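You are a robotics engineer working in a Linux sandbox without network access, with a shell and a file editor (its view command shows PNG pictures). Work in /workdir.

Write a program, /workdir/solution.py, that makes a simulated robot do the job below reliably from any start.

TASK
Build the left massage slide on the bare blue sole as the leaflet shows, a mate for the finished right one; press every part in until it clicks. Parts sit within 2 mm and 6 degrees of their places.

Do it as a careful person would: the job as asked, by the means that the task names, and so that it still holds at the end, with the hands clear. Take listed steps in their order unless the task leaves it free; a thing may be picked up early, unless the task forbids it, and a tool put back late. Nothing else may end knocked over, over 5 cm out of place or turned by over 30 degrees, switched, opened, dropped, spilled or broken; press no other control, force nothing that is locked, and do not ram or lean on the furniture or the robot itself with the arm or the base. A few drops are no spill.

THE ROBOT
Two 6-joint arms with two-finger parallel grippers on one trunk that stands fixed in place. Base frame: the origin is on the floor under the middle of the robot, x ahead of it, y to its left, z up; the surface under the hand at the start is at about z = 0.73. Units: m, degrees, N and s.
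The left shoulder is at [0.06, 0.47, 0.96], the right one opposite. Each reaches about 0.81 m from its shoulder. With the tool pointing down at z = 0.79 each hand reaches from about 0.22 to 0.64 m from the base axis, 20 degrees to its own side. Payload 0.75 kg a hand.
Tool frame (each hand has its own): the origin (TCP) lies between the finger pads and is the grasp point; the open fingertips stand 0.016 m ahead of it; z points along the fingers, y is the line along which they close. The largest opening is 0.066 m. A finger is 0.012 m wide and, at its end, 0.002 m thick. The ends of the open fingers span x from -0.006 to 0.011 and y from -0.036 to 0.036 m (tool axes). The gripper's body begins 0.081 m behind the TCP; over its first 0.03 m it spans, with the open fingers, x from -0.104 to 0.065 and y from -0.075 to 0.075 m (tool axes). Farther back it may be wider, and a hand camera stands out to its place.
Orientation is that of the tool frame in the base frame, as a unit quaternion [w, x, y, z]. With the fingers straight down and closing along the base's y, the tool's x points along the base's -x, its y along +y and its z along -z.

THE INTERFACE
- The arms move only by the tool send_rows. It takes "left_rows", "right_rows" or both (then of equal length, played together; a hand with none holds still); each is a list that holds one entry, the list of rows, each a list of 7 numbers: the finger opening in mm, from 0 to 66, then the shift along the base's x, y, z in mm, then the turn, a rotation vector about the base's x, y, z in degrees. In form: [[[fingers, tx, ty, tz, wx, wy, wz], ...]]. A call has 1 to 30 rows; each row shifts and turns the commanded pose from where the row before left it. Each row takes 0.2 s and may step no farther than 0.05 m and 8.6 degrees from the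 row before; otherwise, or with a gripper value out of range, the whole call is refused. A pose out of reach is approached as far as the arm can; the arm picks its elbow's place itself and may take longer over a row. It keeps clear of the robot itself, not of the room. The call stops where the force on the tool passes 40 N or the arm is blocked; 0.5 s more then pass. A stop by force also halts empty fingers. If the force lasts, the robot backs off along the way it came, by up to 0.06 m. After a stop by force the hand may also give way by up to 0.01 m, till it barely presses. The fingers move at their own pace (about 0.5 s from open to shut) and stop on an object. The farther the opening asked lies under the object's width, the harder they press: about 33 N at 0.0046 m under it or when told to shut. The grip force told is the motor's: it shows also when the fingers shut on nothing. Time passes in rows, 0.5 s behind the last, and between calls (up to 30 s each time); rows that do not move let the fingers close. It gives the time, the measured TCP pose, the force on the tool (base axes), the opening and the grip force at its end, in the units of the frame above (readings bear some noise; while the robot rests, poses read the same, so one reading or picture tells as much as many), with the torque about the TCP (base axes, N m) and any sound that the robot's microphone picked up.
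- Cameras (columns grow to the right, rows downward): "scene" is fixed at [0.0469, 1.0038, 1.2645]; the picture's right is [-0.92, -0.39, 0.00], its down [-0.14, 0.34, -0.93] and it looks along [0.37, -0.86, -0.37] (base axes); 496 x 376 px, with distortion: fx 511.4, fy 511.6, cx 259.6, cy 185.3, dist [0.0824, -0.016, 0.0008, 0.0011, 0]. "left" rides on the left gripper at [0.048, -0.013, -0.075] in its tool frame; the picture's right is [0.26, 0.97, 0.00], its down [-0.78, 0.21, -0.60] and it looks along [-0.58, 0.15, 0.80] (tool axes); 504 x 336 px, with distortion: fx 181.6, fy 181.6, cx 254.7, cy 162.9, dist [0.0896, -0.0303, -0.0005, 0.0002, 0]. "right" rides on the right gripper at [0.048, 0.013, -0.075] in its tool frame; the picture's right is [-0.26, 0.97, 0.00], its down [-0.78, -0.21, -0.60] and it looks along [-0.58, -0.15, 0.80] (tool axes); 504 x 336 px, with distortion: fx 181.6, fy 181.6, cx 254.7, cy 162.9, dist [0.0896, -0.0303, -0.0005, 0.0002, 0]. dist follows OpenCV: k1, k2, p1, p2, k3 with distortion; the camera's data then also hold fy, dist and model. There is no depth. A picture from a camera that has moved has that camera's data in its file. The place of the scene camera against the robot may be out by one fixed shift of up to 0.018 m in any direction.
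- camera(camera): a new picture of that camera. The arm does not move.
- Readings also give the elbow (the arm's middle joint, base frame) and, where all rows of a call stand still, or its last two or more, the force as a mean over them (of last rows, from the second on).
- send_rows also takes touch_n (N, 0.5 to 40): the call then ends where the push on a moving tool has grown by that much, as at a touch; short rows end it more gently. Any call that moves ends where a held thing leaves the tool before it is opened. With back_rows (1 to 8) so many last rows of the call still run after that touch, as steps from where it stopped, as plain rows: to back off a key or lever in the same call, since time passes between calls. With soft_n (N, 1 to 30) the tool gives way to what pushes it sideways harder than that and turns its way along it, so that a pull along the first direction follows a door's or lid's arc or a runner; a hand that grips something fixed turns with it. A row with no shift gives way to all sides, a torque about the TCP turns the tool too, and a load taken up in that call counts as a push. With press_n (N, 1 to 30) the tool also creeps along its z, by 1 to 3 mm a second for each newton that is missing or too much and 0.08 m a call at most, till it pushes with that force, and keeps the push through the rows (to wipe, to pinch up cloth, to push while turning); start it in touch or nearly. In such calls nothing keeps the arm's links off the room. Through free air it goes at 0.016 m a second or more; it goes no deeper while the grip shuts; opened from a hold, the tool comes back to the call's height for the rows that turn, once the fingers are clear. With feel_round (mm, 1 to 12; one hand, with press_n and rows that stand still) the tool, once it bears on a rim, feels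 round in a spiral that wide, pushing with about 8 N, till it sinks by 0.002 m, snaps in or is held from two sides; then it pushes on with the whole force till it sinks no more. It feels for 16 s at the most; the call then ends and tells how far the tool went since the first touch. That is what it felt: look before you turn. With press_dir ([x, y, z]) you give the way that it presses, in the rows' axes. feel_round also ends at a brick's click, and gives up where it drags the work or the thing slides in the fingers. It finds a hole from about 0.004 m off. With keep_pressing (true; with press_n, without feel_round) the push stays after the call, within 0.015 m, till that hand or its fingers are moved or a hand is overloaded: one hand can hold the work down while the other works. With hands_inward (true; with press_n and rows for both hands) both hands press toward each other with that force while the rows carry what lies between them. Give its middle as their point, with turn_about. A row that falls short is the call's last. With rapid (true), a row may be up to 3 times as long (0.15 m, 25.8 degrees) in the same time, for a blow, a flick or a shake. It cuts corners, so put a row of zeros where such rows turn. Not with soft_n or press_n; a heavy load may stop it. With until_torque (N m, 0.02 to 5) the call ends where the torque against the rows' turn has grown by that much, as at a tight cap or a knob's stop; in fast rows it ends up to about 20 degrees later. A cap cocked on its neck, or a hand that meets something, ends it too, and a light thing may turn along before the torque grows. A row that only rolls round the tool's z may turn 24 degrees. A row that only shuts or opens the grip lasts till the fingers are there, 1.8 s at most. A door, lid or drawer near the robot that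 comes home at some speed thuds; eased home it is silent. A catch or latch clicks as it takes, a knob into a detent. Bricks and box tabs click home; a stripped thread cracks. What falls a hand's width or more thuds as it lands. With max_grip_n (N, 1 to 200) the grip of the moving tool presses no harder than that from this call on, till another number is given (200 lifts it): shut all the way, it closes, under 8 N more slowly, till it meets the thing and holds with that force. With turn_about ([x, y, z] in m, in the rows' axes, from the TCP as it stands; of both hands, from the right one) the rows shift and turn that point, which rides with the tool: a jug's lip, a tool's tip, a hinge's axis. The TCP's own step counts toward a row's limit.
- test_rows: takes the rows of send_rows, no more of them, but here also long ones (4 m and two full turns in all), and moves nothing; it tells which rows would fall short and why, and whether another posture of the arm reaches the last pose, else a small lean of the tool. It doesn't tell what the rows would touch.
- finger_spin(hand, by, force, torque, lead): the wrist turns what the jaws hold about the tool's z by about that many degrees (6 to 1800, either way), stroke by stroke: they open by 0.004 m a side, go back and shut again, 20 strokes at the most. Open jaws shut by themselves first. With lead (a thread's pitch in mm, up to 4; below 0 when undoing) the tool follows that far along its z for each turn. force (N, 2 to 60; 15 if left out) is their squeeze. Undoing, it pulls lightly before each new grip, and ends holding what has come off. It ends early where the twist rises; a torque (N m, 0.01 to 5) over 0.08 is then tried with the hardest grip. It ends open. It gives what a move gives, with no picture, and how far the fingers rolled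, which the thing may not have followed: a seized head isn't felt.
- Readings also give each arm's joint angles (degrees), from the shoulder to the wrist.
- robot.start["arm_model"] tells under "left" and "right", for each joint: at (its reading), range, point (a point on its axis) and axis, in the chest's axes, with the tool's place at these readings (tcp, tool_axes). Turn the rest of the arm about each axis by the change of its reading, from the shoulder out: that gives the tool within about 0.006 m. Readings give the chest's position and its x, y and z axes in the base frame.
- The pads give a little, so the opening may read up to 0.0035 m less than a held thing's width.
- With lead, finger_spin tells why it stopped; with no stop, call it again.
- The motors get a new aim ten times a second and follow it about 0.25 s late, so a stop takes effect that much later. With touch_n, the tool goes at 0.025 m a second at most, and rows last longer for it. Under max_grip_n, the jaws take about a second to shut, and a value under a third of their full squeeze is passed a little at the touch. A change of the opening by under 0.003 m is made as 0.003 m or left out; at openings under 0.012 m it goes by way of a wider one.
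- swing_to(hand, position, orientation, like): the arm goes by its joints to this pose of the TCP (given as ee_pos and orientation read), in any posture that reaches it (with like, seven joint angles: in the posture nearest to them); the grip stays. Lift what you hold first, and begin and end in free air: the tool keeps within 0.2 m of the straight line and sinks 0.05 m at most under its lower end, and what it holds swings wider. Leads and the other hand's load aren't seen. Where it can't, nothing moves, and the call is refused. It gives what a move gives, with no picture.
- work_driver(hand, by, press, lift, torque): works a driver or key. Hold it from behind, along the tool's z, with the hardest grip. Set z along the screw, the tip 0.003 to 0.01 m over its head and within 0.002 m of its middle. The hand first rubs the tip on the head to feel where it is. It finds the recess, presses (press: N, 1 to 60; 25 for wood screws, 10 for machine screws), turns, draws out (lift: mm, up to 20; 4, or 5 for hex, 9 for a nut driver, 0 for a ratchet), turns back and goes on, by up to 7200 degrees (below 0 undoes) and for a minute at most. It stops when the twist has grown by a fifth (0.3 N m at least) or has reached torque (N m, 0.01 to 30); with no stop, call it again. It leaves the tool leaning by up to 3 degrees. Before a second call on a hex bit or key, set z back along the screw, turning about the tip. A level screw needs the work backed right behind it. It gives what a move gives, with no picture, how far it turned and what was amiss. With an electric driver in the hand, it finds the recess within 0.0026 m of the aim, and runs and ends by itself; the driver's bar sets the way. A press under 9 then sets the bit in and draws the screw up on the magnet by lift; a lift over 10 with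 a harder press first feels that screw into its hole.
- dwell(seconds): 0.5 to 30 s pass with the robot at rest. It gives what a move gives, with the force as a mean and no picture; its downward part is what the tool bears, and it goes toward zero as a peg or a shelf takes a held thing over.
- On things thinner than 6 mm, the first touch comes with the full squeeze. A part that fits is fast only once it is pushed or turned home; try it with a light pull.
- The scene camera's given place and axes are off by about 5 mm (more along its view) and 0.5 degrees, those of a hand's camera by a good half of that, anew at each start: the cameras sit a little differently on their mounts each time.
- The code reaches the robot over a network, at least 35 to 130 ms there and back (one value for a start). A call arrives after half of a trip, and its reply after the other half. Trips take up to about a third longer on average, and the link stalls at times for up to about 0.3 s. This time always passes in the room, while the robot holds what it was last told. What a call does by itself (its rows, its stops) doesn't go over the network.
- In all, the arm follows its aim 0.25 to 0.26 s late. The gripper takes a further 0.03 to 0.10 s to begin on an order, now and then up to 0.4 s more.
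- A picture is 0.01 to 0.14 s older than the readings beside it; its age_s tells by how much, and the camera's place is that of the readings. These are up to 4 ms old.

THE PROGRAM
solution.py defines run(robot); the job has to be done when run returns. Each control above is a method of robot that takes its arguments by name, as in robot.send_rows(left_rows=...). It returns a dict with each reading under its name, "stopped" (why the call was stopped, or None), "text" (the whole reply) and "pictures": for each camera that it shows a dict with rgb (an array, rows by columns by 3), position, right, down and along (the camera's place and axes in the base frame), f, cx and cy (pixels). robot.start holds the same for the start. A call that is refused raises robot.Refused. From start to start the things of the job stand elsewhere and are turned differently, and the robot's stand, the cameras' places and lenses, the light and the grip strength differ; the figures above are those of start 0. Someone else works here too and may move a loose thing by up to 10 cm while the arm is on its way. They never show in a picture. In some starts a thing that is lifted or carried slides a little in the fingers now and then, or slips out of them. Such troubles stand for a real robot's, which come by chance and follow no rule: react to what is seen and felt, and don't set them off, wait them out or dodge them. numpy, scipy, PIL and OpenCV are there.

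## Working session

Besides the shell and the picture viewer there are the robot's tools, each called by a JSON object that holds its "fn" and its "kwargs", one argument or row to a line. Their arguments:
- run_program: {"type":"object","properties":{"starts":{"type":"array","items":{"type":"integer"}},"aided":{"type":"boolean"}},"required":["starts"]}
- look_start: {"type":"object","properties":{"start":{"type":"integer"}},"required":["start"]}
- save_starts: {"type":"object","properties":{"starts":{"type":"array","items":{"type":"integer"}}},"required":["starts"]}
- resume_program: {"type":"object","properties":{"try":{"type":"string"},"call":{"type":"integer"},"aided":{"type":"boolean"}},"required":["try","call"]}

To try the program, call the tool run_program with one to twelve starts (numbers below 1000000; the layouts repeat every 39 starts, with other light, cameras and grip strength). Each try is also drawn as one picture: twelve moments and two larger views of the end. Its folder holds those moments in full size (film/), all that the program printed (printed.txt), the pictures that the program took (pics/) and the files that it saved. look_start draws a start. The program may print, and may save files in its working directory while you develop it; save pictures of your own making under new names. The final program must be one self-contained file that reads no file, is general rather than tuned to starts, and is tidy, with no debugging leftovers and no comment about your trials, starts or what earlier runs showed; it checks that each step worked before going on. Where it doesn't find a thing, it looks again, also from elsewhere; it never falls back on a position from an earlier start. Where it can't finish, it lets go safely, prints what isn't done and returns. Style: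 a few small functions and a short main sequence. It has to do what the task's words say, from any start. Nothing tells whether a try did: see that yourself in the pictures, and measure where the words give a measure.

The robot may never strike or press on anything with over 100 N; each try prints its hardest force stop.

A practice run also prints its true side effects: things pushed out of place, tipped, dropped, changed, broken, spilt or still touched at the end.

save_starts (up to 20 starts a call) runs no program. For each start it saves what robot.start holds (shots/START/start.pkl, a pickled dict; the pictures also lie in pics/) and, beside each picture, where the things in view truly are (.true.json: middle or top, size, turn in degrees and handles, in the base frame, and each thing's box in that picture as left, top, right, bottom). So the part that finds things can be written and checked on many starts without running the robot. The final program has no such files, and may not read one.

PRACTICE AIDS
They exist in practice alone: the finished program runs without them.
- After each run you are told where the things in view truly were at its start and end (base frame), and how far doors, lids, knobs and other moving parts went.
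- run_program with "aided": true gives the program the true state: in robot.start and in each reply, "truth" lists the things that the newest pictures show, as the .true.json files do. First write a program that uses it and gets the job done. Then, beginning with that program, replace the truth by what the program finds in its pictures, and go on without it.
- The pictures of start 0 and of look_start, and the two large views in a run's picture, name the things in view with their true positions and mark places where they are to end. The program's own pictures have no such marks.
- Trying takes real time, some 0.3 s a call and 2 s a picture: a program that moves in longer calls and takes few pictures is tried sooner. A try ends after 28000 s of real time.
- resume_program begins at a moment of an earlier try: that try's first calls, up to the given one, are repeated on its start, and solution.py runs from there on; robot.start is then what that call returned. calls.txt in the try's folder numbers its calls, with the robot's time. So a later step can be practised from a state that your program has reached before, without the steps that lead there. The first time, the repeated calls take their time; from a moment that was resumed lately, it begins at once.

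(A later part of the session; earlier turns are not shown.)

View /workdir/v/m.png

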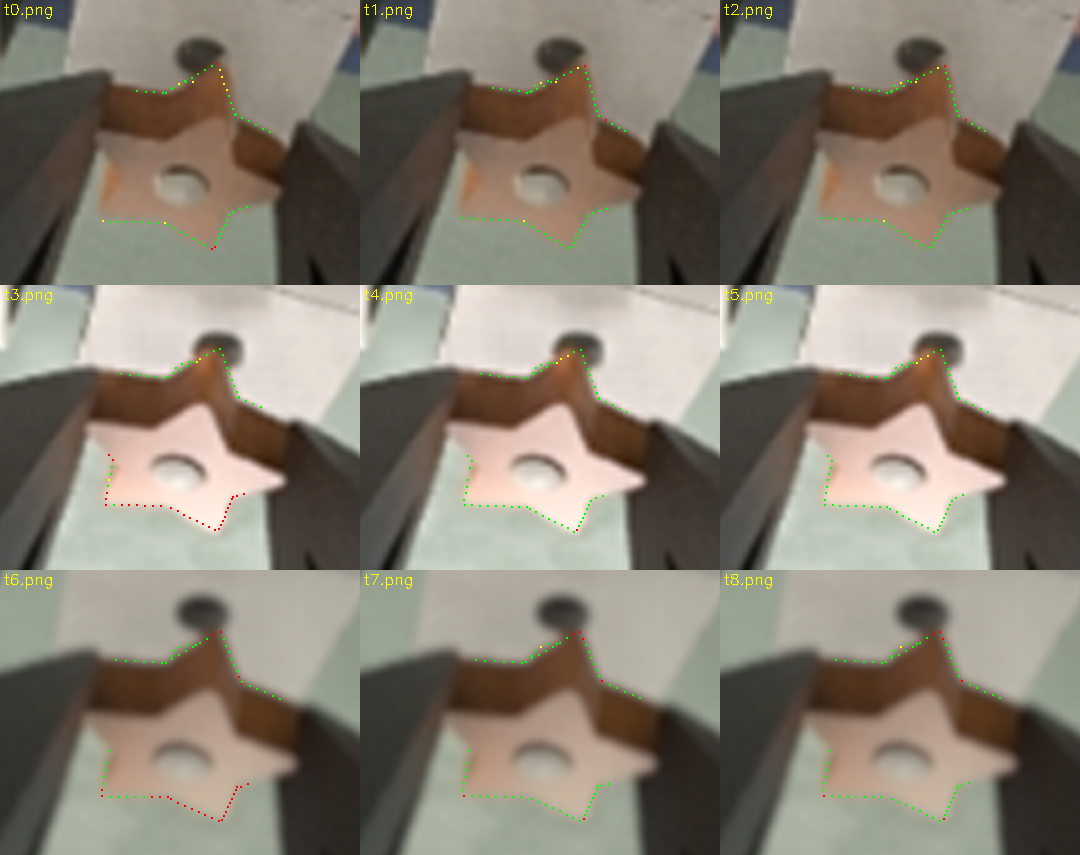

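```bash
cd /workdir && wc -l sol.py && sed -n 1,330p sol.py
```

```text
950 sol.py
from collections import namedtuple
from contextlib import suppress
from itertools import product

import cv2
import numpy as np
from scipy.interpolate import CubicSpline
from scipy.spatial.distance import cdist
from scipy.spatial.transform import Rotation

inv, norm = np.linalg.inv, np.linalg.norm
TABLE, OVERHEAD = 730, 835


class Trouble(Exception):
    pass


# ---------------------------------------------------------------- poses

def pose(shift=(0, 0, 0), turn=(0, 0, 0)):
    T = np.eye(4)
    T[:3, :3] = cv2.Rodrigues(np.radians(np.array(turn, float)))[0]
    T[:3, 3] = shift
    return T


def flat(x, y, z, yaw=0):
    return pose((x, y, z), (0, 0, yaw))


def pointing_down(x, y, z, yaw, tilt):
    """A tool pose whose fingers lean by tilt toward the heading yaw."""
    return flat(x, y, z, yaw) @ pose(turn=(0, 180 - tilt, 0))


def up(height):
    return pose((0, 0, height))


def apart(A, B):
    """The shift and the turn that take pose B to pose A."""
    return np.r_[A[:3, 3] - B[:3, 3], Rotation.from_matrix(A[:3, :3] @ B[:3, :3].T).as_rotvec(degrees=True)]


def yaw_of(T):
    return np.degrees(np.arctan2(T[1, 0], T[0, 0]))


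def carry(T, points):
    return np.asarray(points, float) @ T[:3, :3].T + T[:3, 3]


# ---------------------------------------------------------------- shapes

def oblong(a, b, r, n=32):
    """A rectangle of half sizes a and b, grown by r with round corners."""
    t = (np.arange(n) + 0.5) * 2 * np.pi / n
    P = np.c_[np.cos(t), np.sin(t)]
    return r * P + np.sign(P) * (a, b)


def disc(r, x=0, y=0):
    return oblong(0, 0, r) + (x, y)


def level(outline, *heights):
    return np.vstack([np.c_[outline, np.full(len(outline), z)] for z in heights])


def along(loop, step):
    """Evenly spaced points on a closed polygon, and for each a point a little farther on."""
    loop = np.vstack([loop, loop[:1]])
    s = np.r_[0, np.cumsum(norm(np.diff(loop, axis=0), axis=1))]
    at = np.arange(step / 2, s[-1], step)
    return [np.c_[tuple(np.interp(at + d, s, c) for c in loop.T)] for d in (0, 0.02)]


def smooth(loop):
    loop = np.vstack([loop, loop[:1]])
    s = np.r_[0, np.cumsum(norm(np.diff(loop, axis=0), axis=1))]
    return CubicSpline(s, loop, bc_type='periodic')(np.linspace(0, s[-1], 120, endpoint=False))


class Solid:
    """A one-coloured body: convex pieces, or a slab (outline, thickness) below z = 0; and the rims of its holes."""

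    def __init__(self, colour, pieces=(), slab=None, holes=()):
        self.colour, self.pieces, self.slab, self.holes = colour, pieces or [level(slab[0], 0)], slab, holes
        self.corners = np.vstack(self.pieces)
        self.top = self.corners[:, 2].max()

    def loops(self, eye):
        """The outlines that are seen from the point eye."""
        if self.slab:
            outline, thickness = self.slab
            edge, ray = np.roll(outline, -1, 0) - outline, eye[:2] - outline
            return [np.c_[outline, -thickness * (edge[:, 1] * ray[:, 0] > edge[:, 0] * ray[:, 1])]]
        loops = []
        for piece in self.pieces:
            rays = piece - eye
            ahead = rays.mean(0)
            plane = rays @ np.linalg.svd([ahead])[2][1:].T / (rays @ ahead)[:, None]
            loops.append(piece[cv2.convexHull(plane.astype(np.float32), returnPoints=False)[:, 0]])
        return loops


def pegged(solid, r, length, *places):
    return Solid(solid.colour, solid.pieces + [level(disc(r, x), -length, 0) for x in places])


def sunk(solid, depth=0):
    """What stands out of a surface at this height."""
    return Solid(solid.colour, [np.maximum(p, (-999, -999, depth)) for p in solid.pieces if p[:, 2].max() > depth], holes=solid.holes)


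def pad(colour, a, r, height, top_r, top, bottom=0):
    return Solid(colour, [np.vstack([level(oblong(a, 0, r), bottom, height), level(oblong(a, 0, top_r), top)])])


def fivefold(colour, outline, height):
    return Solid(colour, [carry(flat(0, 0, 0, yaw), level(outline, 0, height)) for yaw in range(0, 360, 72)])


def strap(span, height):
    """An arched band with a tab under each foot and a hole in its top."""
    t = np.linspace(0, np.pi / 2, 7)
    sides = [np.r_[[[span + d, 0]], np.c_[14 + (span + d - 14) * abs(np.cos(t)) ** 1.08,
                                          13.7 + (height + d - 13.7) * np.sin(t) ** 1.08]] for d in (2.1, -2.1)]
    outer, inner = (np.r_[side, side[::-1] * (-1, 1)] for side in sides)
    band = [np.array([[x, y, z] for x, z in (*outer[k:k + 2], *inner[k:k + 2]) for y in (-17, 17)])
            for k in range(len(outer) - 1)]
    tabs = [level(oblong(2.1, 12, 0, 4) + (x, 0), -8.8, 0) for x in (span, -span)]
    return Solid('pale', band + tabs, holes=[level(disc(3.3), height + 2.1)])


def fingers(gap, *pieces):
    return Solid('dark', [(np.array(p) + (0, gap / 2, 0)) * (1, side, 1) for p in pieces for side in (1, -1)])


FINGER = [[7.8, 0, 15.9], [7.8, 2.6, 15.9], [-1.7, 0, 15.7], [15.8, 18.1, -22], [-22.5, 5.7, -42]]
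KNUCKLES = [[[18, 6, -31], [8, 24, -10], [27, 6, -39], [27, 27, -48], [33, 11, -61], [26, 27, -56], [-23, 4, -44], [-28, 45, -59]],
            [[27, 10, -50], [29, 21, -53], [27, 10, -75], [8, 8, -75], [-26, 9, -65], [-1, 40, -82], [-20, 4, -46], [-37, 13, -55]]]

STUDS = {colour: pegged(pad(colour, 0, 8.5, 7.4, 7.2, 9.4), 3.9, 8.7, 0) for colour in ('red', 'yellow', 'green')}
PEG_HOLES = [(x, y) for y in (-75, -44) for x in (-28, 0, 28)] + [(20, 50), (20, 20), (20, -10), (-17, 34), (-17, 6), (-19, -105), (13, -105)]
SOLE = Solid('blue', slab=(smooth(np.array([
    [-28.2, 121.3], [-38.3, 105.3], [-41.5, 82.9], [-40.9, 53.1], [-42.8, 22.9], [-50.7, -17.1], [-54.8, -53.2],
    [-54.2, -82.9], [-44.8, -112.7], [-22.7, -130.3], [3.4, -132.6], [27.1, -125.3], [44.0, -106.9], [52.8, -81.1],
    [54.5, -47.7], [51.0, -12.2], [44.6, 27.4], [41.7, 63.2], [41.9, 87.2], [37.9, 106.7], [28.8, 120.6],
    [14.6, 126.9], [-3.8, 128.1]])), 9),
    holes=[level(disc(4.4, *hole), 0) for hole in PEG_HOLES] + [level(disc(24.5, 0, 92), 0)]
    + [level(oblong(2.55, 12.65, 0, 4) + (side * x, y), 0) for x, y in ((41, -16), (47, -62)) for side in (1, -1)])
BOARD = Solid('wood', slab=(along(oblong(95, 95, 5) + (25, -25), 2)[0], 12),
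              holes=[level(disc(4.4, *hole), 0) for hole in [*product((-50, 0, 50), repeat=2), (69, -90), (101, -90), (100, 16), (100, 44)]]
              + [level(disc(3.4, x, -100), 0) for x in (-50, 0)])
RIDGE = pegged(pad('purple', 18.6, 7.45, 8.4, 6.2, 9.2), 3.8, 8.7, -16, 16)
ARCH = pegged(pad('orange', 14, 12.9, 10.4, 11.5, 11), 3.8, 8.7, -14, 14)
CUSHION = pad('pale', 0, 24, 8.4, 21, 11, -9)
STAR = pegged(fivefold('orange', np.array([[-12.7, 0], [-5.9, 4.4], [3.7, 0], [-5.9, -4.4]]), 8.1), 2.8, 6.6, 0)
FLOWER = pegged(fivefold('pink', np.r_[disc(4.7, -7.07), [[0, 3], [0, -3]]], 7.9), 2.8, 6.6, 0)
LOW, TALL = strap(47, 41.4), strap(41.1, 56.8)


# ---------------------------------------------------------------- pictures

SHADES = dict(table=[(120, 134, 116), (76, 85, 73), (160, 174, 155)], wood=[(145, 113, 74), (90, 70, 44)],
              red=[(160, 54, 44), (100, 30, 20), (100, 44, 40)], yellow=[(175, 144, 37), (110, 85, 17), (135, 110, 40)],
              green=[(60, 120, 60), (42, 82, 36), (58, 100, 62)],
              orange=[(185, 104, 41), (114, 59, 18), (140, 80, 52), (185, 125, 95)], purple=[(112, 78, 134), (70, 46, 80)],
              pink=[(180, 107, 123), (105, 57, 61)], blue=[(53, 75, 110), (30, 43, 61), (100, 122, 155)], dark=[(32, 32, 30)],
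              pale=[(205, 201, 189), (131, 131, 121), (145, 146, 142), (82, 84, 80)])
OVEREXPOSED = 252, 254, 242
FADES = dict(blue=(-1, 0, 1), wood=(1, 0, -1), pale=(1, 1, 1))    # the mix of red, green and blue that drops in a hole


def tint(rgb):
    log = np.log(np.asarray(rgb, np.float32) + 8)
    return np.stack([log[..., 0] - log[..., 1], log[..., 2] - log[..., 1], 0.25 * log.max(-1)], -1)


def white_balance(rgb):
    """The gains that give the table top its known shade."""
    t = tint(rgb)
    table = (abs(t[..., 0] + 0.13) < 0.11) & (abs(t[..., 1] + 0.14) < 0.12) & (rgb[..., 1] > 75)
    return SHADES['table'][0] / np.median(rgb[table], axis=0)


def sample(image, uv, outside=0):
    uv = uv.astype(np.float32)
    return cv2.remap(image, uv[..., 0], uv[..., 1], cv2.INTER_LINEAR, borderValue=outside)


class View:
    """A picture, the camera's pose, each pixel's share of each colour, and the pixels that the hand covers."""

    def __init__(self, picture, gains, camera, covers):
        self.lens, self.camera = picture, camera
        self.rgb = (picture['rgb'] * gains).astype(np.float32)
        tints = tint(cv2.GaussianBlur(self.rgb, (0, 0), 0.5)).reshape(-1, 3)
        known = dict(SHADES, pale=SHADES['pale'] + [gains * OVEREXPOSED])
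        far = np.array([cdist(tint(shades), tints).min(0) for shades in known.values()], np.float32)
        like = np.exp((far.min(0) - far) / 0.02)
        self.share = dict(zip(SHADES, (like / like.sum(0)).reshape(-1, *self.rgb.shape[:2])))
        self.hidden = np.pad(np.zeros(np.subtract(self.rgb.shape[:2], 2), np.uint8), 1, constant_values=255)
        self.cover(covers)

    def cover(self, covers):
        mask = np.zeros_like(self.hidden)
        for solid, T in covers:
            for loop in solid.loops(self.eye(T)):
                self.paint(mask, carry(T, loop), 255)
        self.hidden = self.hidden | cv2.dilate(mask, np.ones((7, 7), np.uint8))

    def eye(self, T):
        return carry(inv(T), self.camera[:3, 3])

    def pixels(self, points):
        lens, X = self.lens, carry(inv(self.camera), points)
        k1, k2, p1, p2, k3 = lens['dist']
        x, y = np.clip(X[..., :2] / np.maximum(X[..., 2:], 1), -1.6, 1.6).T
        r = x * x + y * y
        s = np.minimum(r, 3)
        grow = 1 + s * (k1 + s * (k2 + s * k3))
        return np.stack([lens['f'] * (x * grow + 2 * p1 * x * y + p2 * (r + 2 * x * x)) + lens['cx'],
                         lens['fy'] * (y * grow + p1 * (r + 2 * y * y) + 2 * p2 * x * y) + lens['cy']]).T

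    def paint(self, image, loop, value):
        cv2.fillPoly(image, [np.round(self.pixels(along(loop, 1)[0]) * 16).astype(np.int32)], value, shift=4)


def contour(view, T, model):
    """The visible outlines of a model at T: colour, whether of a hole, points and their outward picture normals."""
    names = list(model)
    names[1:] = sorted(names[1:], key=lambda name: -norm(view.eye(T @ model[name][1] @ up(model[name][0].top))))
    label, outlines = np.zeros_like(view.hidden), []
    for number, name in enumerate(names, 1):
        solid, place = model[name]
        for hole, loops in enumerate((solid.loops(view.eye(T @ place)), solid.holes)):
            for loop in loops:
                view.paint(label, carry(T @ place, loop), 0 if hole else number)
                outlines.append((solid.colour, hole, number, carry(place, loop)))
    label |= view.hidden
    for colour, hole, number, loop in outlines:
        points, ahead = along(loop, 1 if np.ptp(loop, axis=0).max() < 120 else 2.5)
        uv = view.pixels(carry(T, points))
        tangent = view.pixels(carry(T, ahead)) - uv
        normal = tangent[:, ::-1] * (1, -1) / (norm(tangent, axis=1, keepdims=True) + 1e-9)
        normal *= np.sign(np.sum(normal * (uv - uv.mean(0)))) * (-1 if hole else 1)
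        inner, outer = (sample(label, np.round(uv + k * normal)[None], 255)[0] for k in (-1.5, 1.8))
        keep = (inner == number) & (outer < number) & (norm(tangent, axis=1) > 0.004)
        if keep.any():
            yield colour, hole, points[keep], normal[keep]


def find_edges(view, uv, normal, colour, hole, reach):
    """How far along each normal the colour ends (pixels), and whether it does."""
    t = np.arange(-reach - 2.5, reach + 2.6, 0.5)
    line = uv[:, None] + normal[:, None] * t[:, None]
    rgb, share = sample(view.rgb, line), sample(view.share[colour], line)
    if hole:
        lit = np.percentile(rgb[..., 2] * share, 80, axis=1)[:, None] + 1
        share = share * np.clip((rgb[..., 2] / lit - 0.55) / 0.3, 0, 1)
    drop = (share[:, 1:-9] + share[:, 2:-8] + share[:, 3:-7] - share[:, 7:-3] - share[:, 8:-2] - share[:, 9:-1]) / 3
    contrast = norm(rgb[:, 4:-6] - rgb[:, 6:-4], axis=2) / (rgb[:, 5:-5].max(2) + 20)
    best = np.argmax((drop > 0.4) * drop * contrast * np.exp(-(t[5:-5] / reach) ** 2), axis=1)
    rows = np.arange(len(uv))
    near = rgb[rows[:, None], best[:, None] + np.arange(1, 10)]
    change = np.array([FADES[colour]]) if hole else near[:, :2].mean(1) - near[:, -2:].mean(1)
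    slope = np.maximum(-np.diff((near * change[:, None]).sum(2), axis=1), 0) ** 2 + 1e-9
    return t[best + 5] + slope @ np.arange(-1.75, 1.8, 0.5) / slope.sum(1), drop[rows, best] > 0.4


Fit = namedtuple('Fit', 'support pose')
DEBUG = []


def fit(view, guess, model, free, farthest):
    """Moves a model from a guessed pose onto edges at most so many pixels off; free: how far it may shift and turn.
    Gives the share of its visible outline that the picture bears out (little where little is visible), and the pose."""
    d, prior = np.zeros(6), 1 / np.square(free)

    def moved(d):
        return guess @ pose(d[:3], d[3:])

    for reach in [farthest] + [r for r in (40, 28, 20, 14, 10, 6, 3, 2) if r < farthest]:
        found = []
        for colour, hole, points, normal in contour(view, moved(d), model):
            if hole and reach > 10:    # from afar, one hole looks like the next
                continue
            uv = view.pixels(carry(moved(d), points))
            offset, seen = find_edges(view, uv, normal, colour, hole, reach)
            found.append((points, normal, (uv * normal).sum(1) + offset, seen))
        if not found:
            return Fit(0, guess)
        points, normal, edge, seen = map(np.concatenate, zip(*found))

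        def miss(d):
            return edge - (view.pixels(carry(moved(d), points)) * normal).sum(1)

        for scale in reach / np.arange(2, 6):
            r = miss(d)
            J = np.array([(r - miss(d + e)) / 0.01 for e in np.eye(6) * 0.01])
            weighted = J * seen / (scale ** 2 + r ** 2) / 6
            d = d + np.linalg.solve(weighted @ J.T + np.diag(prior), weighted @ r - prior * d)
    DEBUG.append(dict(view=view, T=moved(d), points=points, seen=seen, r=miss(d), sd=np.sqrt(np.diag(inv(weighted @ J.T + np.diag(prior))))))
    return Fit(np.sum(seen & (abs(miss(d)) < 1)) / (len(seen) + 5), moved(d))


def best(*fits):
    return max(fits, key=lambda found: found.support)


def alone(solid):
    return {'it': (solid, np.eye(4))}


def probes(solids, floor):
    """Points that lie inside some solids or on the table round them, by colour."""
    found, corners = {}, []
    for solid, place in solids:
        for piece in solid.pieces:
            piece = carry(place, piece)
            corners.append(piece[:, :2])
            inside = piece[np.linspace(0, len(piece) - 1, 20 if solid.slab else 4).astype(int)]
            inward = piece.mean(0) - inside
            found.setdefault(solid.colour, []).extend(inside + inward * np.minimum(0.4, 7 / norm(inward, axis=1))[:, None])
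    grown = (np.vstack(corners)[:, None] + disc(9)[::4]).reshape(-1, 2).astype(np.float32)
    ring = along(cv2.convexHull(grown)[:, 0], 1)[0]
    found['table'] = level(ring[::len(ring) // 20], floor)
```

```bash
cd /workdir && sed -n 330,660p sol.py
```

```text
    found['table'] = level(ring[::len(ring) // 20], floor)
    return {colour: np.array(points)[::1 + len(points) // 30] for colour, points in found.items()}


def search(view, model, guess, radius=160):
    """The likeliest poses of a model that lies on the table, turned any way, within a distance of a guess."""
    stance = pose(-guess[:3, 3]) @ guess
    colours = probes([(solid, stance @ place) for solid, place in model.values()], TABLE - guess[2, 3])
    spots = np.mgrid[-radius:radius + 1:7, -radius:radius + 1:7, 0:1].reshape(3, -1).T + guess[:3, 3]
    yaws, scores = np.arange(0, 360, 10), 1
    for colour, points in colours.items():
        share = cv2.GaussianBlur(np.where(view.hidden, np.float32(0.5), view.share[colour]), (0, 0), 1.5)
        turned = [(spots[:, None] + carry(flat(0, 0, 0, yaw), points)).reshape(-1, 3) for yaw in yaws]
        scores *= 0.1 + np.array([sample(share, view.pixels(p).reshape(len(spots), -1, 2), 0.5).mean(1) for p in turned])
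    for _ in range(6):
        yaw, spot = np.unravel_index(scores.argmax(), scores.shape)
        if scores[yaw, spot] < 0.45 ** len(colours):
            break
        yield flat(*spots[spot], yaws[yaw]) @ stance
        scores[np.ix_(abs((yaws - yaws[yaw] + 180) % 360 - 180) < 45, norm(spots - spots[spot], axis=1) < 30)] = 0


# ---------------------------------------------------------------- arms

JOINTS = [0, 1, 3, 4, 5, 6]
PLAY = np.array([0.17, 0.9, 0.2, 0.15, 0.1, 0.15])    # how far friction lets each joint trail its aim
HAND = np.mgrid[-104:66:13, -75:76:15, -111:-80:15].reshape(3, -1).T
GIVE = np.array([0.73, 0.2, 0.11, 1.2, 0.25, 0])      # degrees that each joint yields to 1 N m
DOUBT = np.array([1.5, 0.3, 0.3, 3, 2, 3])            # how far each joint may be off its reading


class Arm:
    def __init__(self, robot, side):
        self.robot, self.side = robot, side
        model, chest = robot.start['arm_model'][side], np.array(robot.start['chest position'])
        self.at, axes = np.array(model['at'])[JOINTS], np.array(model['axis'])[JOINTS]
        self.axes = axes / norm(axes, axis=1, keepdims=True)
        self.points = (np.array(model['point'])[JOINTS] + chest) * 1000
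        self.home = pose((model['tcp'] + chest) * 1000, Rotation.from_matrix(np.transpose(model['tool_axes'])).as_rotvec(True))
        self.sign = 1 if side == 'right' else -1
        self.mount = flat(48, self.sign * 12.85, -74.5, 90 + self.sign * 14.83) @ pose(turn=(-36.62, 0, 0))
        self.gains = white_balance(robot.start['pictures'][side]['rgb'])
        self.opening, self.lead, self.offset, self.clicks = 66, np.zeros(6), np.zeros(6), 0
        J = self.forward(self.posture(pointing_down(430, -120 * self.sign, 760, 0, 0)))[1][:3]
        self.certainty = np.diag(DOUBT ** -2) + J.T @ J / 5 ** 2    # the offsets move the fingertips by some mm only
        self.part = self.way = self.origin = self.gripped = self.held = None
        self.read(robot.start)

    def forward(self, q):
        """The tool's pose at these joint angles, and its Jacobian."""
        T, axes, points = np.eye(4), [], []
        for axis, point, angle in zip(self.axes, self.points, q - self.at):
            axes.append(T[:3, :3] @ axis)
            points.append(carry(T, point))
            turn = pose(turn=axis * angle)
            turn[:3, 3] = point - carry(turn, point)
            T = T @ turn
        T = T @ self.home
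        return T, np.c_[np.radians(np.cross(axes, T[:3, 3] - points)), axes].T

    def jacobian(self, T):
        """How a frame that rides with the tool shifts and turns with each joint."""
        J = self.forward(self.q)[1]
        J[:3] += np.radians(np.cross(J[3:].T, T[:3, 3] - self.tool[:3, 3])).T
        return J

    def told(self, q):
        """The tool's pose as the robot reads it at these true joint angles."""
        return self.forward(q - self.offset)[0]

    def solve(self, target, q):
        for _ in range(25):
            T, J = self.forward(q)
            step = np.linalg.solve(J, apart(target, T))
            q = q + step / max(1, abs(step).max() / 15)
            if abs(step).max() < 0.002:
                break
        return q

    def posture(self, tool):
        """Roughly the joint angles for a pose, elbow up and wrist unflipped."""
        x, y, z = wrist = carry(tool, (0, 0, -200)) - self.points[1]
        heading, rise, fold = np.degrees([np.arctan2(y, x), np.arcsin(z / norm(wrist)), np.arccos(min(norm(wrist) / 606, 1))])
        R = inv(flat(0, 0, 0, heading) @ pose(turn=(0, 90 - rise + fold, 0))) @ tool
        turn, bend, roll = np.degrees(np.arctan2([R[1, 2], norm(R[:2, 2]), R[2, 1]], [R[0, 2], R[2, 2], -R[2, 0]])).tolist()
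        return np.array([self.sign * heading, 78.7 - rise - fold, 11.3 + 2 * fold, self.sign * turn, bend, self.sign * roll])

    def strain(self, tool):
        """How awkward a pose is for the arm: under 1 is at ease, over 10 out of reach."""
        reach = norm(carry(tool, (0, 0, -200)) - self.points[1])
        turn, bend, roll = abs(self.posture(tool)[3:])
        trunk = max(180 - carry(tool, HAND)[:, 0].min(), 0)
        return ((max(reach - 510, 0) / 45) ** 4 + max(reach - 590, 0) * 2 + (max(60 - bend, 0) / 22) ** 4 + max(bend - 115, 0)
                + (turn / 50) ** 4 + (roll / 90) ** 2 + max(roll - 155, 0) + trunk)

    def read(self, reply):
        w, *v = reply[self.side + '_orientation']
        told = pose(np.multiply(reply[self.side + '_ee_pos'], 1000), Rotation.from_quat([*v, w]).as_rotvec(True))
        self.q = self.solve(told, np.array(reply[self.side + '_joint angles'])[JOINTS]) + self.offset
        self.tool = self.forward(self.q)[0]
        self.gap, self.squeeze = reply[self.side + '_finger_gap'] * 1000, reply[self.side + '_finger_force']
        self.force = np.array(reply.get(self.side + '_mean force', reply[self.side + '_contact_force']))
        self.reply, self.clicks = reply, self.clicks + reply['text'].count('snap')

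    def learn_offsets(self, seen, level):
        """Refines the joints' offsets from the height and tilt at which a level thing is seen. Gives its corrected pose."""
        J, from_tool = self.jacobian(seen)[2:5], inv(self.tool) @ seen
        weighted = J.T / np.square([3, 0.5, 0.5])
        self.certainty += weighted @ J
        step = np.linalg.solve(self.certainty, weighted @ apart(level, seen)[2:5])
        self.offset, self.q = self.offset + step, self.q + step
        self.tool = self.forward(self.q)[0]
        return self.tool @ from_tool

    def send(self, steps):
        for first in range(0, len(steps), 30):
            rows = [[float(v) for v in (self.opening, *step)] for step in steps[first:first + 30]]
            self.read(self.robot.send_rows(**{self.side + '_rows': [rows]}))
            if self.part and self.gap < max(self.way.width - 6, 1):
                part, self.part = self.part, None
                raise Trouble(f'the {part.name} has slipped out')
            if self.reply['stopped']:
                break

    def drive(self, goals, pace=35):
        """Goes through joint angles: first takes up each joint's slack, then turns all evenly."""
        q, aims, steps = self.q, [self.q + self.lead], []
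        for goal in goals:
            self.lead = np.where(abs(goal - q) > 0.03, np.sign(goal - q) * PLAY, self.lead)
            aims += [q + self.lead, goal + self.lead]
            q = goal
        for number, ends in enumerate(zip(aims, aims[1:])):
            path = [self.told(a) for a in np.linspace(*ends, 7)]
            longest = max(max(norm(d[:3]) / (pace if number % 2 else 20), norm(d[3:]) / 7) for d in map(apart, path[1:], path))
            path = [self.told(a) for a in np.linspace(*ends, int(np.ceil(longest * 6)) + 1)]
            steps += map(apart, path[1:], path)
        self.send(steps + [np.zeros(6)] * 2)

    def angles(self, target):
        if self.strain(target) > 150:
            raise Trouble(f'the {self.side} arm does not reach')
        return self.solve(target, self.posture(target))

    def follow(self, targets, pace=35):
        self.drive([self.angles(target) for target in targets], pace)

    def travel(self, target):
        """Goes to a pose over the top: on the way, the shoulder keeps the hand and its load above everything."""
        points = np.vstack([HAND, (0, 0, 16)] + ([carry(self.held, self.part.solid.corners)] if self.part else []))

        def low(q):
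            return carry(self.forward(q)[0], points)[:, 2].min() < OVERHEAD

        goal = self.angles(target)
        ends = np.array([self.q, goal])
        for end in ends:
            while low(end):
                end[1] -= 1
        while any(map(low, np.linspace(*ends, 7))):
            ends[:, 1] -= 1
        self.drive([*ends, goal])

    def nudge(self, target, held, pace=2):
        """A small move of what is held, by the wrist and a sinking shoulder: the other joints stick too much."""
        J, miss, step = self.jacobian(self.tool @ held), apart(target, self.tool @ held), np.zeros(6)
        miss[:3] = *0.7 * miss[:2], min(miss[2], 0)
        step[[1, 3, 4, 5]] = np.linalg.solve(J[np.ix_([0, 1, 2, 5], [1, 3, 4, 5])], miss[[0, 1, 2, 5]])
        step[1] = max(step[1], 0)
        self.drive([self.q + step], pace)

    def push(self, force, rows=3):
        """Shifts the aim so that what the tool touches bears on it with about this force."""
        lever = np.degrees(self.jacobian(self.tool)[:3]) / 1000
        step = apart(self.told(self.q + GIVE * ((self.force - force) @ lever)), self.told(self.q))
        self.send([step / rows] * rows + [np.zeros(6)] * 4)

    def relax(self):
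        self.push(np.zeros(3))
        if norm(self.force) > 8:
            self.push(np.zeros(3))
        self.lead = np.zeros(6)

    def grip(self, opening):
        self.opening = opening
        self.send([np.zeros(6)] * 4)

    def look(self, *pieces):
        picture = self.robot.camera(camera=self.side)['pictures'][self.side]
        return View(picture, self.gains, self.tool @ self.mount, [(fingers(self.gap, *(pieces or (FINGER, *KNUCKLES))), self.tool)])

    def calibrate(self):
        """Finds the camera's true place on the hand from the outline of the open fingers, whose sheen may look grey."""
        for roll in 0, 20, -40, 20:
            if roll:
                self.follow([self.tool @ flat(0, 0, 0, roll)])
            view = self.look(*KNUCKLES)
            view.share['dark'] += view.share['pale'] * (view.rgb[..., 1] < 95)
            model = {'fingers': (fingers(self.gap, FINGER), inv(self.mount))}
            support, T = fit(view, view.camera, model, (2, 2, 3, 0.6, 0.6, 0.6), 16)
            if support > 0.7:
                self.mount = self.mount @ inv(T) @ view.camera
                return
        raise Trouble(f'the {self.side} camera does not show its fingers')


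# ---------------------------------------------------------------- things and parts

class Thing:
    """What lies loose on the table, with the parts that sit on it. stances: the ways it may lie, the usual one first."""

    def __init__(self, name, solid, zone, stances, aside=0, rival=None):
        self.name, self.model, self.pose = name, {name: (solid, np.eye(4))}, flat(*zone, 0) @ stances[0]
        self.stances, self.aside, self.rival, self.found = stances, aside, rival, False

    def settled(self, T):
        """The pose T, set down on the table."""
        stance = max(self.stances, key=lambda stance: stance[2, :3] @ T[2, :3])
        return flat(*T[:2, 3], 0, yaw_of(T)) @ stance

    def seen_at(self, T, arm):
        self.pose = arm.learn_offsets(T, self.settled(T)) if self.model[self.name][0].slab else T

    def where(self, name):
        return self.pose @ self.model[name][1]

    def corners(self):
        return np.vstack([carry(self.pose @ place, solid.corners) for solid, place in self.model.values()])[::3]


# A grip: its yaw and offset on the part, its width, and the degrees that the part may swivel in it.
Way = namedtuple('Way', 'yaw x width swivel')
# rest: the place it is taken from; seat: its place on the sole; turns: the yaws that leave it alike;
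# lead: how far it slides in; height: where the fingertips end on it.
Part = namedtuple('Part', 'name solid rest seat ways turns lead height')
ANY, HALF = range(0, 360, 10), (0, 180)


def stud(colour, place, x, y):
    rest = flat(dict(red=-50, yellow=0, green=50)[colour], place, 0)
    ways = [Way(yaw, 0, 17, 1) for yaw in ANY]
    return Part(f'{colour} stud at {x}, {y}', STUDS[colour], rest, flat(x, y, 0), ways, ANY, 9, 2.5)


def oval(name, solid, rest, seat, width, length):
    ways = [Way(yaw, 0, width, 1) for yaw in HALF] + [Way(yaw + 90, 0, length, 7) for yaw in HALF]
    return Part(name, solid, rest, seat, ways, HALF, 9, 2.5)


def band(name, solid, y):
    return Part(name, solid, np.eye(4), flat(0, y, 0), [Way(yaw, 0, 34, 1) for yaw in HALF], HALF, 9, solid.top - 15)


def charm(name, solid, rest, on, first, x):
    ways = [Way(yaw + half, -x if half else x, 22, 4) for yaw in range(first, 360, 72) for half in HALF]
    return Part(name, solid, rest, on.seat @ up(on.solid.top), ways, [0], 7, 2)


HEEL = Part('heel cushion', CUSHION, np.eye(4), flat(0, 92, -2), [Way(yaw, 0, 48, 1) for yaw in ANY], ANY, 11, 5)
PADS = [oval('toe ridge', RIDGE, flat(85, -90, 0), flat(-3, -105, 0), 15, 52),
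        oval('arch pad', ARCH, flat(100, 30, 0, 90), flat(-17, 20, 0, 90), 26, 54)]
ROWS = [stud('red', -50, 28, -75), stud('yellow', -50, 0, -75), stud('red', 0, -28, -75),
        stud('yellow', 0, 28, -44), stud('green', 50, 0, -44), stud('yellow', 50, -28, -44),
        stud('green', -50, 20, -10), stud('red', 50, 20, 20), stud('green', 0, 20, 50)]
STRAPS = [band('low strap', LOW, -62), band('tall strap', TALL, -16)]
CHARMS = [charm('flower', FLOWER, flat(-50, -100, 0), STRAPS[0], 18, 0), charm('star', STAR, flat(0, -100, 0), STRAPS[1], 0, -3.9)]
PARTS = [HEEL] + PADS + ROWS + STRAPS + CHARMS

WORK_SPOT = flat(415, -45, 750, -90)    # where both arms reach the whole sole
FAR_SIDE = np.mgrid[605:720:20, -240:30:20, 760:821:30].reshape(3, -1).T    # the finished slide's room


# ---------------------------------------------------------------- looking

def track(arm, view):
    """Corrects the pose of the part in the fingers: by a little, or by as much as it takes if it has slid."""
    pinch = flat(*carry(inv(arm.gripped), (3, 0, 10)), arm.way.yaw)
    guess, model, swivel = arm.tool @ arm.gripped @ pinch, {'it': (arm.part.solid, inv(pinch))}, arm.way.swivel
    support, T = fit(view, guess, model, (1.5, 0.6, 1.5, 0.5, 1.2, swivel), 6)
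    if support < 0.65:
        slid = best(*(fit(view, up(-drop) @ guess @ flat(0, 0, 0, turn * swivel), model, (2, swivel / 2, 4, 0.5, 6, 2 * swivel), 10)
                      for drop, turn in product((0, 5), (0, -6, 6))))
        if slid.support > support + 0.2:
            T, arm.gripped = slid.pose, inv(arm.tool) @ slid.pose @ inv(pinch)
    arm.held = inv(arm.tool) @ T @ inv(pinch)
    view.cover([(arm.part.solid, arm.tool @ arm.held)])


def glance(arm):
    view = arm.look()
    if arm.part:
        track(arm, view)
    return view


def overlook(arm, x, y, aside):
    """A pose from which the hand's camera sees the table round a point; with aside, slantwise from the right."""
    heading = np.degrees(np.arctan2(y - arm.points[1, 1], x - arm.points[1, 0])) + aside
    poses = [(abs(tilt - aside / 2) / 10, pointing_down(x, y, 745, heading, tilt) @ pose((50, 0, -260))) for tilt in range(0, 46, 5)]
    return min(poses, key=lambda option: option[0] + arm.strain(option[1]))[1]


def match(view, thing, x, y):
    """The best fit for a thing that a search of this picture turns up round a point."""
    fits = [Fit(0, thing.pose)]
    for stance in thing.stances:
        for guess in search(view, thing.model, flat(x, y, 0) @ stance):
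            support, T = found = fit(view, guess, thing.model, (15, 15, 10, 5, 5, 10), 14)
            if support > best(*fits).support and norm(apart(T, thing.settled(T))[3:]) < 16:
                if not thing.rival or fit(view, T, alone(thing.rival), (20, 20, 20, 5, 5, 5), 10).support < support:
                    fits.append(found)
    return best(*fits)


def find(arm, thing):
    x, y = thing.pose[:2, 3]
    for dx, dy, turn in (0, 0, 0), (70, 0, -20), (-70, 0, 20), (0, 70, 0), (0, -70, 0), (0, 0, -50):
        arm.travel(overlook(arm, x + dx, y + dy, thing.aside + turn))
        support, T = match(glance(arm), thing, x + dx, y + dy)
        if support > 0.72:
            thing.seen_at(T, arm)
            thing.pose, thing.found = thing.settled(thing.pose), True
            return
    raise Trouble(f'the {thing.name} is not to be found')


def realign(view, board, model, name):
    """Corrects the turn of a charm, which can pivot in its hole."""
    solid, place = model[name]
    support, T = best(*(fit(view, board @ place @ flat(0, 0, 0, yaw), alone(solid), (1, 1, 1, 0.5, 0.5, 10), 4) for yaw in (0, -24, 24)))
    if support > 0.65:
        model[name] = solid, place @ flat(0, 0, 0, (yaw_of(inv(board @ place) @ T) + 36) % 72 - 36)
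```

```bash
cd /workdir && sed -n 660,1000p sol.py
```

```text
        model[name] = solid, place @ flat(0, 0, 0, (yaw_of(inv(board @ place) @ T) + 36) % 72 - 36)


def observe(arm, thing, wanted=None):
    """Takes a picture and corrects the pose of a thing, of the part that is wanted from it, and of the one in hand."""
    view, found = glance(arm), Fit(0, thing.pose)
    for reach in 14, 6, 60:
        if found.support < 0.8:
            found = best(found, fit(view, thing.pose, thing.model, (20, 20, 10, 4, 4, 5), reach))
    if found.support < 0.6:
        thing.found = False
        raise Trouble(f'the {thing.name} is not where it was')
    if wanted in CHARMS:
        realign(view, found.pose, thing.model, wanted.name)
    thing.seen_at(found.pose, arm)


# ---------------------------------------------------------------- handling

def grasp(way, height, tilt):
    """The tool's pose on a part, with the fingertips ending at this height in the part's frame."""
    lift = 4.8 * abs(np.sin(np.radians(tilt))) + 5 * np.cos(np.radians(tilt))
    return flat(0, 0, 0, way.yaw) @ pointing_down(way.x, 0, height + lift, 0, tilt) @ pose((-3, 0, -11))


def crowding(tool, obstacles):
    """How much some points are in the way of the gripper's body, on the scale of the arm's strain."""
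    return (max(30 - cdist(carry(tool, HAND), obstacles).min(), 0) / 8) ** 3


def best_turn(arm, part, seat, grip):
    """Of the ways round that a part can be seated, the easiest for the arm: its strain and the part's pose."""
    return min(((arm.strain(T @ grip), T) for T in (seat @ flat(0, 0, 0, turn) for turn in part.turns)), key=lambda o: o[0])


def plan(arm, part, places, obstacles, seat=None):
    """The way to grip a part, and the tool's pose on it, that suit all these poses of the part and its seat best."""
    options = []
    for way, tilt in product(part.ways, range(-10, 41, 5)):
        grip = grasp(way, part.height, tilt)
        cost = ((tilt - 5) / 25) ** 2 + 1.5 * way.swivel + max(arm.strain(T @ grip) for T in places)
        if cost < min([60] + [option[0] for option in options]):
            cost += crowding(places[0] @ grip, obstacles) + (0 if seat is None else best_turn(arm, part, seat, grip)[0])
        options.append((cost, way, grip))
    cost, way, grip = min(options, key=lambda option: option[0])
    if cost > 60:
        raise Trouble(f'the {part.name} is out of reach')
    return way, grip


def lower(arm, target, held):
    """Brings a frame that rides with the tool down to a pose in small steps, or until something bears."""
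    for _ in range(12):
        *aside, above = (arm.tool @ held - target)[:3, 3]
        if above < 0.8 and norm(aside) < 1.3 or arm.force[2] > 6:
            break
        arm.nudge(up(max(above - 2, 0)) @ target, held)


def take(arm, thing, part, way, grip):
    """Closes the fingers on a part of a thing."""
    arm.opening, arm.way = min(way.width + 22, 66), way
    planned = thing.where(part.name)
    arm.travel(up(70) @ planned @ grip)
    for height in 30, 12, 5:
        observe(arm, thing, part)
        change = apart(thing.where(part.name), planned)
        if norm(change[:2]) > 45 or abs(change[5]) > 20:
            thing.found = False
            raise Trouble(f'the {part.name} has moved')
        arm.follow([up(height) @ thing.where(part.name) @ grip], pace=height / 2)
    lower(arm, thing.where(part.name) @ grip @ up(13), up(13))
    arm.grip(0)
    if not max(way.width - 5, 1) < arm.gap < way.width + 4:
        let_go(arm)
        raise Trouble(f'the grip on the {part.name} missed')
    with suppress(Trouble):    # the fingers may now hide too much of it
        observe(arm, thing, part)
    arm.held = arm.gripped = inv(arm.tool) @ thing.where(part.name)


def let_go(arm):
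    arm.relax()
    arm.part = None
    arm.grip(np.clip(arm.way.width + 9, 26, 66))
    while arm.squeeze > 3 and arm.opening < 66:
        arm.grip(min(arm.opening + 6, 66))
    arm.follow([arm.tool @ up(-20), arm.tool @ up(-45)], pace=8)


def lift(arm, part, start):
    arm.part, arm.origin = part, start
    arm.follow([up(14) @ start @ inv(arm.held), up(40) @ start @ inv(arm.held)], pace=4)


def set_down(arm, target):
    arm.travel(up(40) @ target @ inv(arm.held))
    arm.follow([up(12) @ target @ inv(arm.held)], pace=6)
    lower(arm, up(-12) @ target, arm.held)
    let_go(arm)


def stand_up(arm, part, strap, obstacles):
    """Sets a fallen strap on its feet by one leg. Where the hand has no room to lean, it lays it elsewhere instead."""
    def awkward(tool):
        return arm.strain(tool) + crowding(tool, obstacles)

    way = Way(-90, -7, 5, 1)
    legs = [pose((side * (part.solid.corners[:, 0].max() - 2.1), 0, 3), (0, -8 * side, 0)) for side in (1, -1)]
    leg = min(legs, key=lambda leg: awkward(strap.pose @ leg @ grasp(way, -4, 50)))
    leaning = leg @ grasp(way, -4, 50)
    room = awkward(strap.pose @ leaning) < 12
    spots = [flat(x, y, 0, yaw) @ strap.stances[0 if room else 1]
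             for x, y, yaw in product(range(340, 560, 70), range(-420, -200, 70), range(0, 360, 20))]
    spot = min(spots, key=lambda T: awkward(T @ leaning) + max(90 - cdist([T[:3, 3]], obstacles).min(), 0))
    take(arm, strap, part, way, leaning if room else leg @ grasp(way, -4, 85))
    lift(arm, part, strap.pose)
    set_down(arm, spot)
    strap.pose = spot


def enter(arm, seat):
    """Lowers the held part in small steps, keeping it over its seat. Whether it has slid in."""
    lead = arm.part.lead
    for _ in range(25):
        at = (inv(seat) @ arm.tool @ arm.held)[:3, 3]
        if at[2] < lead - 3.5 or arm.force[2] > 6.5:
            break
        lined_up = norm(at[:2]) < 0.8 or abs(at[2] - lead - 1.5) > 1.5
        arm.nudge(seat @ up(at[2] - max(1.2 * lined_up, (at[2] - lead - 2) / 2)), arm.held)
    return at[2] < lead - 3.5


def insert(arm, sole):
    """Slides the held part into its seat; where it meets a rim, it tries again a little to one side. Gives its place."""
    part = arm.part
    place = inv(sole.pose) @ best_turn(arm, part, sole.pose @ part.seat, inv(arm.held))[1]
    arm.travel(up(50) @ sole.pose @ place @ inv(arm.held))
    swivel = [(0, 0, sign * arm.way.swivel) for sign in (0.7, -0.7) if arm.way.swivel > 5]
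    for ahead, aside, yaw in [(0, 0, 0)] * 2 + swivel + [(1.3, 0, 0), (-1.3, 0, 0), (0, 1.3, 0), (0, -1.3, 0), (2.5, 0, 0), (-2.5, 0, 0)]:
        aim = place @ flat(*carry(flat(0, 0, 0, arm.way.yaw), (ahead, aside, 0)), yaw)
        for height in 16, 7:
            observe(arm, sole)
            arm.follow([sole.pose @ aim @ up(part.lead + height) @ inv(arm.held)], pace=height / 2)
        observe(arm, sole)
        if enter(arm, sole.pose @ aim):
            return place
        arm.follow([up(25) @ arm.tool], pace=4)
    raise Trouble(f'the {part.name} does not go in')


def square(arm, sole, place):
    """Turns a charm true on its peg before it is pressed fast: sliding it in may have turned the sole."""
    with suppress(Trouble):
        observe(arm, sole)
    T = arm.tool @ arm.held
    arm.nudge(T @ flat(0, 0, 0, yaw_of(inv(T) @ sole.pose @ place)), arm.held)


def press(arm, clicks):
    """Pushes down, harder and harder, until more clicks have been heard than these."""
    for force in 8, 14, 20, 26, 31, 35, 37:
        arm.push(np.array([0, 0, force]))
        if arm.clicks > clicks:
            return
    arm.relax()
    arm.follow([up(25) @ arm.tool], pace=4)
    raise Trouble(f'the {arm.part.name} does not click')


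def slide(arm, sole, handle, goal):
    """Slides the sole to a pose by one of its parts, in strokes that swing it round its heel."""
    place = sole.model[handle.name][1]
    for _ in range(5):
        heel = sole.settled(sole.pose) @ HEEL.seat
        left = apart(goal @ HEEL.seat, heel)
        if norm(left[:2]) < 15 and abs(left[5]) < 8:
            return
        share = 1 / np.ceil(abs(left[5]) / 62 + 0.01)
        path = [flat(*heel[:3, 3] + t * left[:3] * (share == 1), yaw_of(heel) + t * share * left[5]) @ inv(HEEL.seat) @ place
                for t in np.linspace(0, 1, 7)]
        take(arm, sole, handle, *plan(arm, handle, path[::3], FAR_SIDE))
        start = flat(*sole.where(handle.name)[:3, 3], yaw_of(sole.where(handle.name)))
        arm.follow([up(start[2, 3] - T[2, 3] + 4) @ T @ inv(start) @ arm.tool for T in path], pace=8)
        arm.push(np.array([0, 0, 4]))
        sole.pose = arm.tool @ arm.held @ inv(place)
        let_go(arm)
        observe(arm, sole)
    raise Trouble('the sole does not slide')


def persist(action, *arguments):
    """Runs an action again after a trouble, a few times."""
    for _ in range(7):
        try:
            return action(*arguments)
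        except Trouble as trouble:
            print(f'{trouble}: trying again')
    return action(*arguments)


# ---------------------------------------------------------------- the job

class Job:
    def __init__(self, robot):
        self.left, self.right = Arm(robot, 'left'), Arm(robot, 'right')
        self.sole = Thing('sole', SOLE, (480, -110), [up(750)])
        self.board = Thing('board', BOARD, (500, 200), [up(742)])
        self.board.model.update({part.name: (sunk(part.solid), part.rest) for part in PADS + ROWS + CHARMS})
        standing_or_fallen = [up(739), pose((0, 0, 747), (90, 0, 0))]
        self.loose = {HEEL.name: Thing(HEEL.name, CUSHION, (610, -320), [up(739)]),
                      STRAPS[0].name: Thing(STRAPS[0].name, LOW, (480, -340), standing_or_fallen, 60, TALL),
                      STRAPS[1].name: Thing(STRAPS[1].name, TALL, (530, -370), standing_or_fallen, 60, LOW)}
        self.home = None

    def park(self, arm):
        rest = pointing_down(300, -360 * arm.sign, 960, 0, 0)
        if norm(apart(rest, arm.tool)[:3]) > 50:
            arm.travel(rest)

    def use(self, arm, *things):
        """Gives an arm the table to itself, and has it find those of some things whose place is not known."""
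        self.park(self.left if arm is self.right else self.right)
        for thing in things:
            if not thing.found:
                find(arm, thing)
        return arm

    def survey(self):
        self.left.calibrate()
        self.right.calibrate()
        self.use(self.right, self.sole, *reversed(self.loose.values()))
        self.home = self.sole.pose

    def move_sole(self, goal):
        handle = STRAPS[1]._replace(height=TALL.top - 10) if STRAPS[1].name in self.sole.model else HEEL
        slide(self.use(self.right, self.sole), self.sole, handle, goal)

    def fetch(self, arm, part):
        source = self.loose.get(part.name, self.board)
        if part.name not in source.model:
            raise Trouble(f'the {part.name} is lost')
        obstacles = np.vstack([FAR_SIDE] + [thing.corners() for thing in (self.sole, *self.loose.values()) if thing is not source])
        self.use(arm, source)
        while source.pose[2, 2] < 0.7:
            stand_up(arm, part, source, obstacles)
        take(arm, source, part, *plan(arm, part, [source.where(part.name)], obstacles, self.sole.pose @ part.seat))
        lift(arm, part, source.where(part.name))
        if source is self.board:
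            del source.model[part.name]

    def mount(self, part):
        if part.name in self.sole.model:
            return
        arm = self.right if part.name in self.loose else self.left
        self.use(arm, self.sole)
        off = apart(self.sole.pose, WORK_SPOT)
        if arm is self.left and (norm(off[:2]) > 45 or abs(off[5]) > 20):
            self.move_sole(WORK_SPOT)
        if not self.use(arm).part:
            self.fetch(arm, part)
        clicks = arm.clicks
        place = insert(arm, self.sole)
        if part in CHARMS:
            square(arm, self.sole, place)
        press(arm, clicks)
        self.sole.model[part.name] = sunk(part.solid, max(-part.seat[2, 3], 0)), place
        self.loose.pop(part.name, None)
        let_go(arm)
        print('DONE', part.name)

    def withdraw(self):
        """Puts back whatever is still in hand and takes both hands away."""
        for arm in self.left, self.right:
            with suppress(Trouble, arm.robot.Refused):
                if arm.part:
                    set_down(arm, arm.origin)
                self.park(arm)


def run(robot):
    job = Job(robot)
    try:
        persist(job.survey)
        for part in PARTS:
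            persist(job.mount, part)
        persist(job.move_sole, job.home)
    except (Trouble, robot.Refused) as trouble:
        missing = [part.name for part in PARTS if part.name not in job.sole.model]
        print(f'Stopped: {trouble}. Not done:', ', '.join(missing) or 'sliding the sole back to its place')
    job.withdraw()
```

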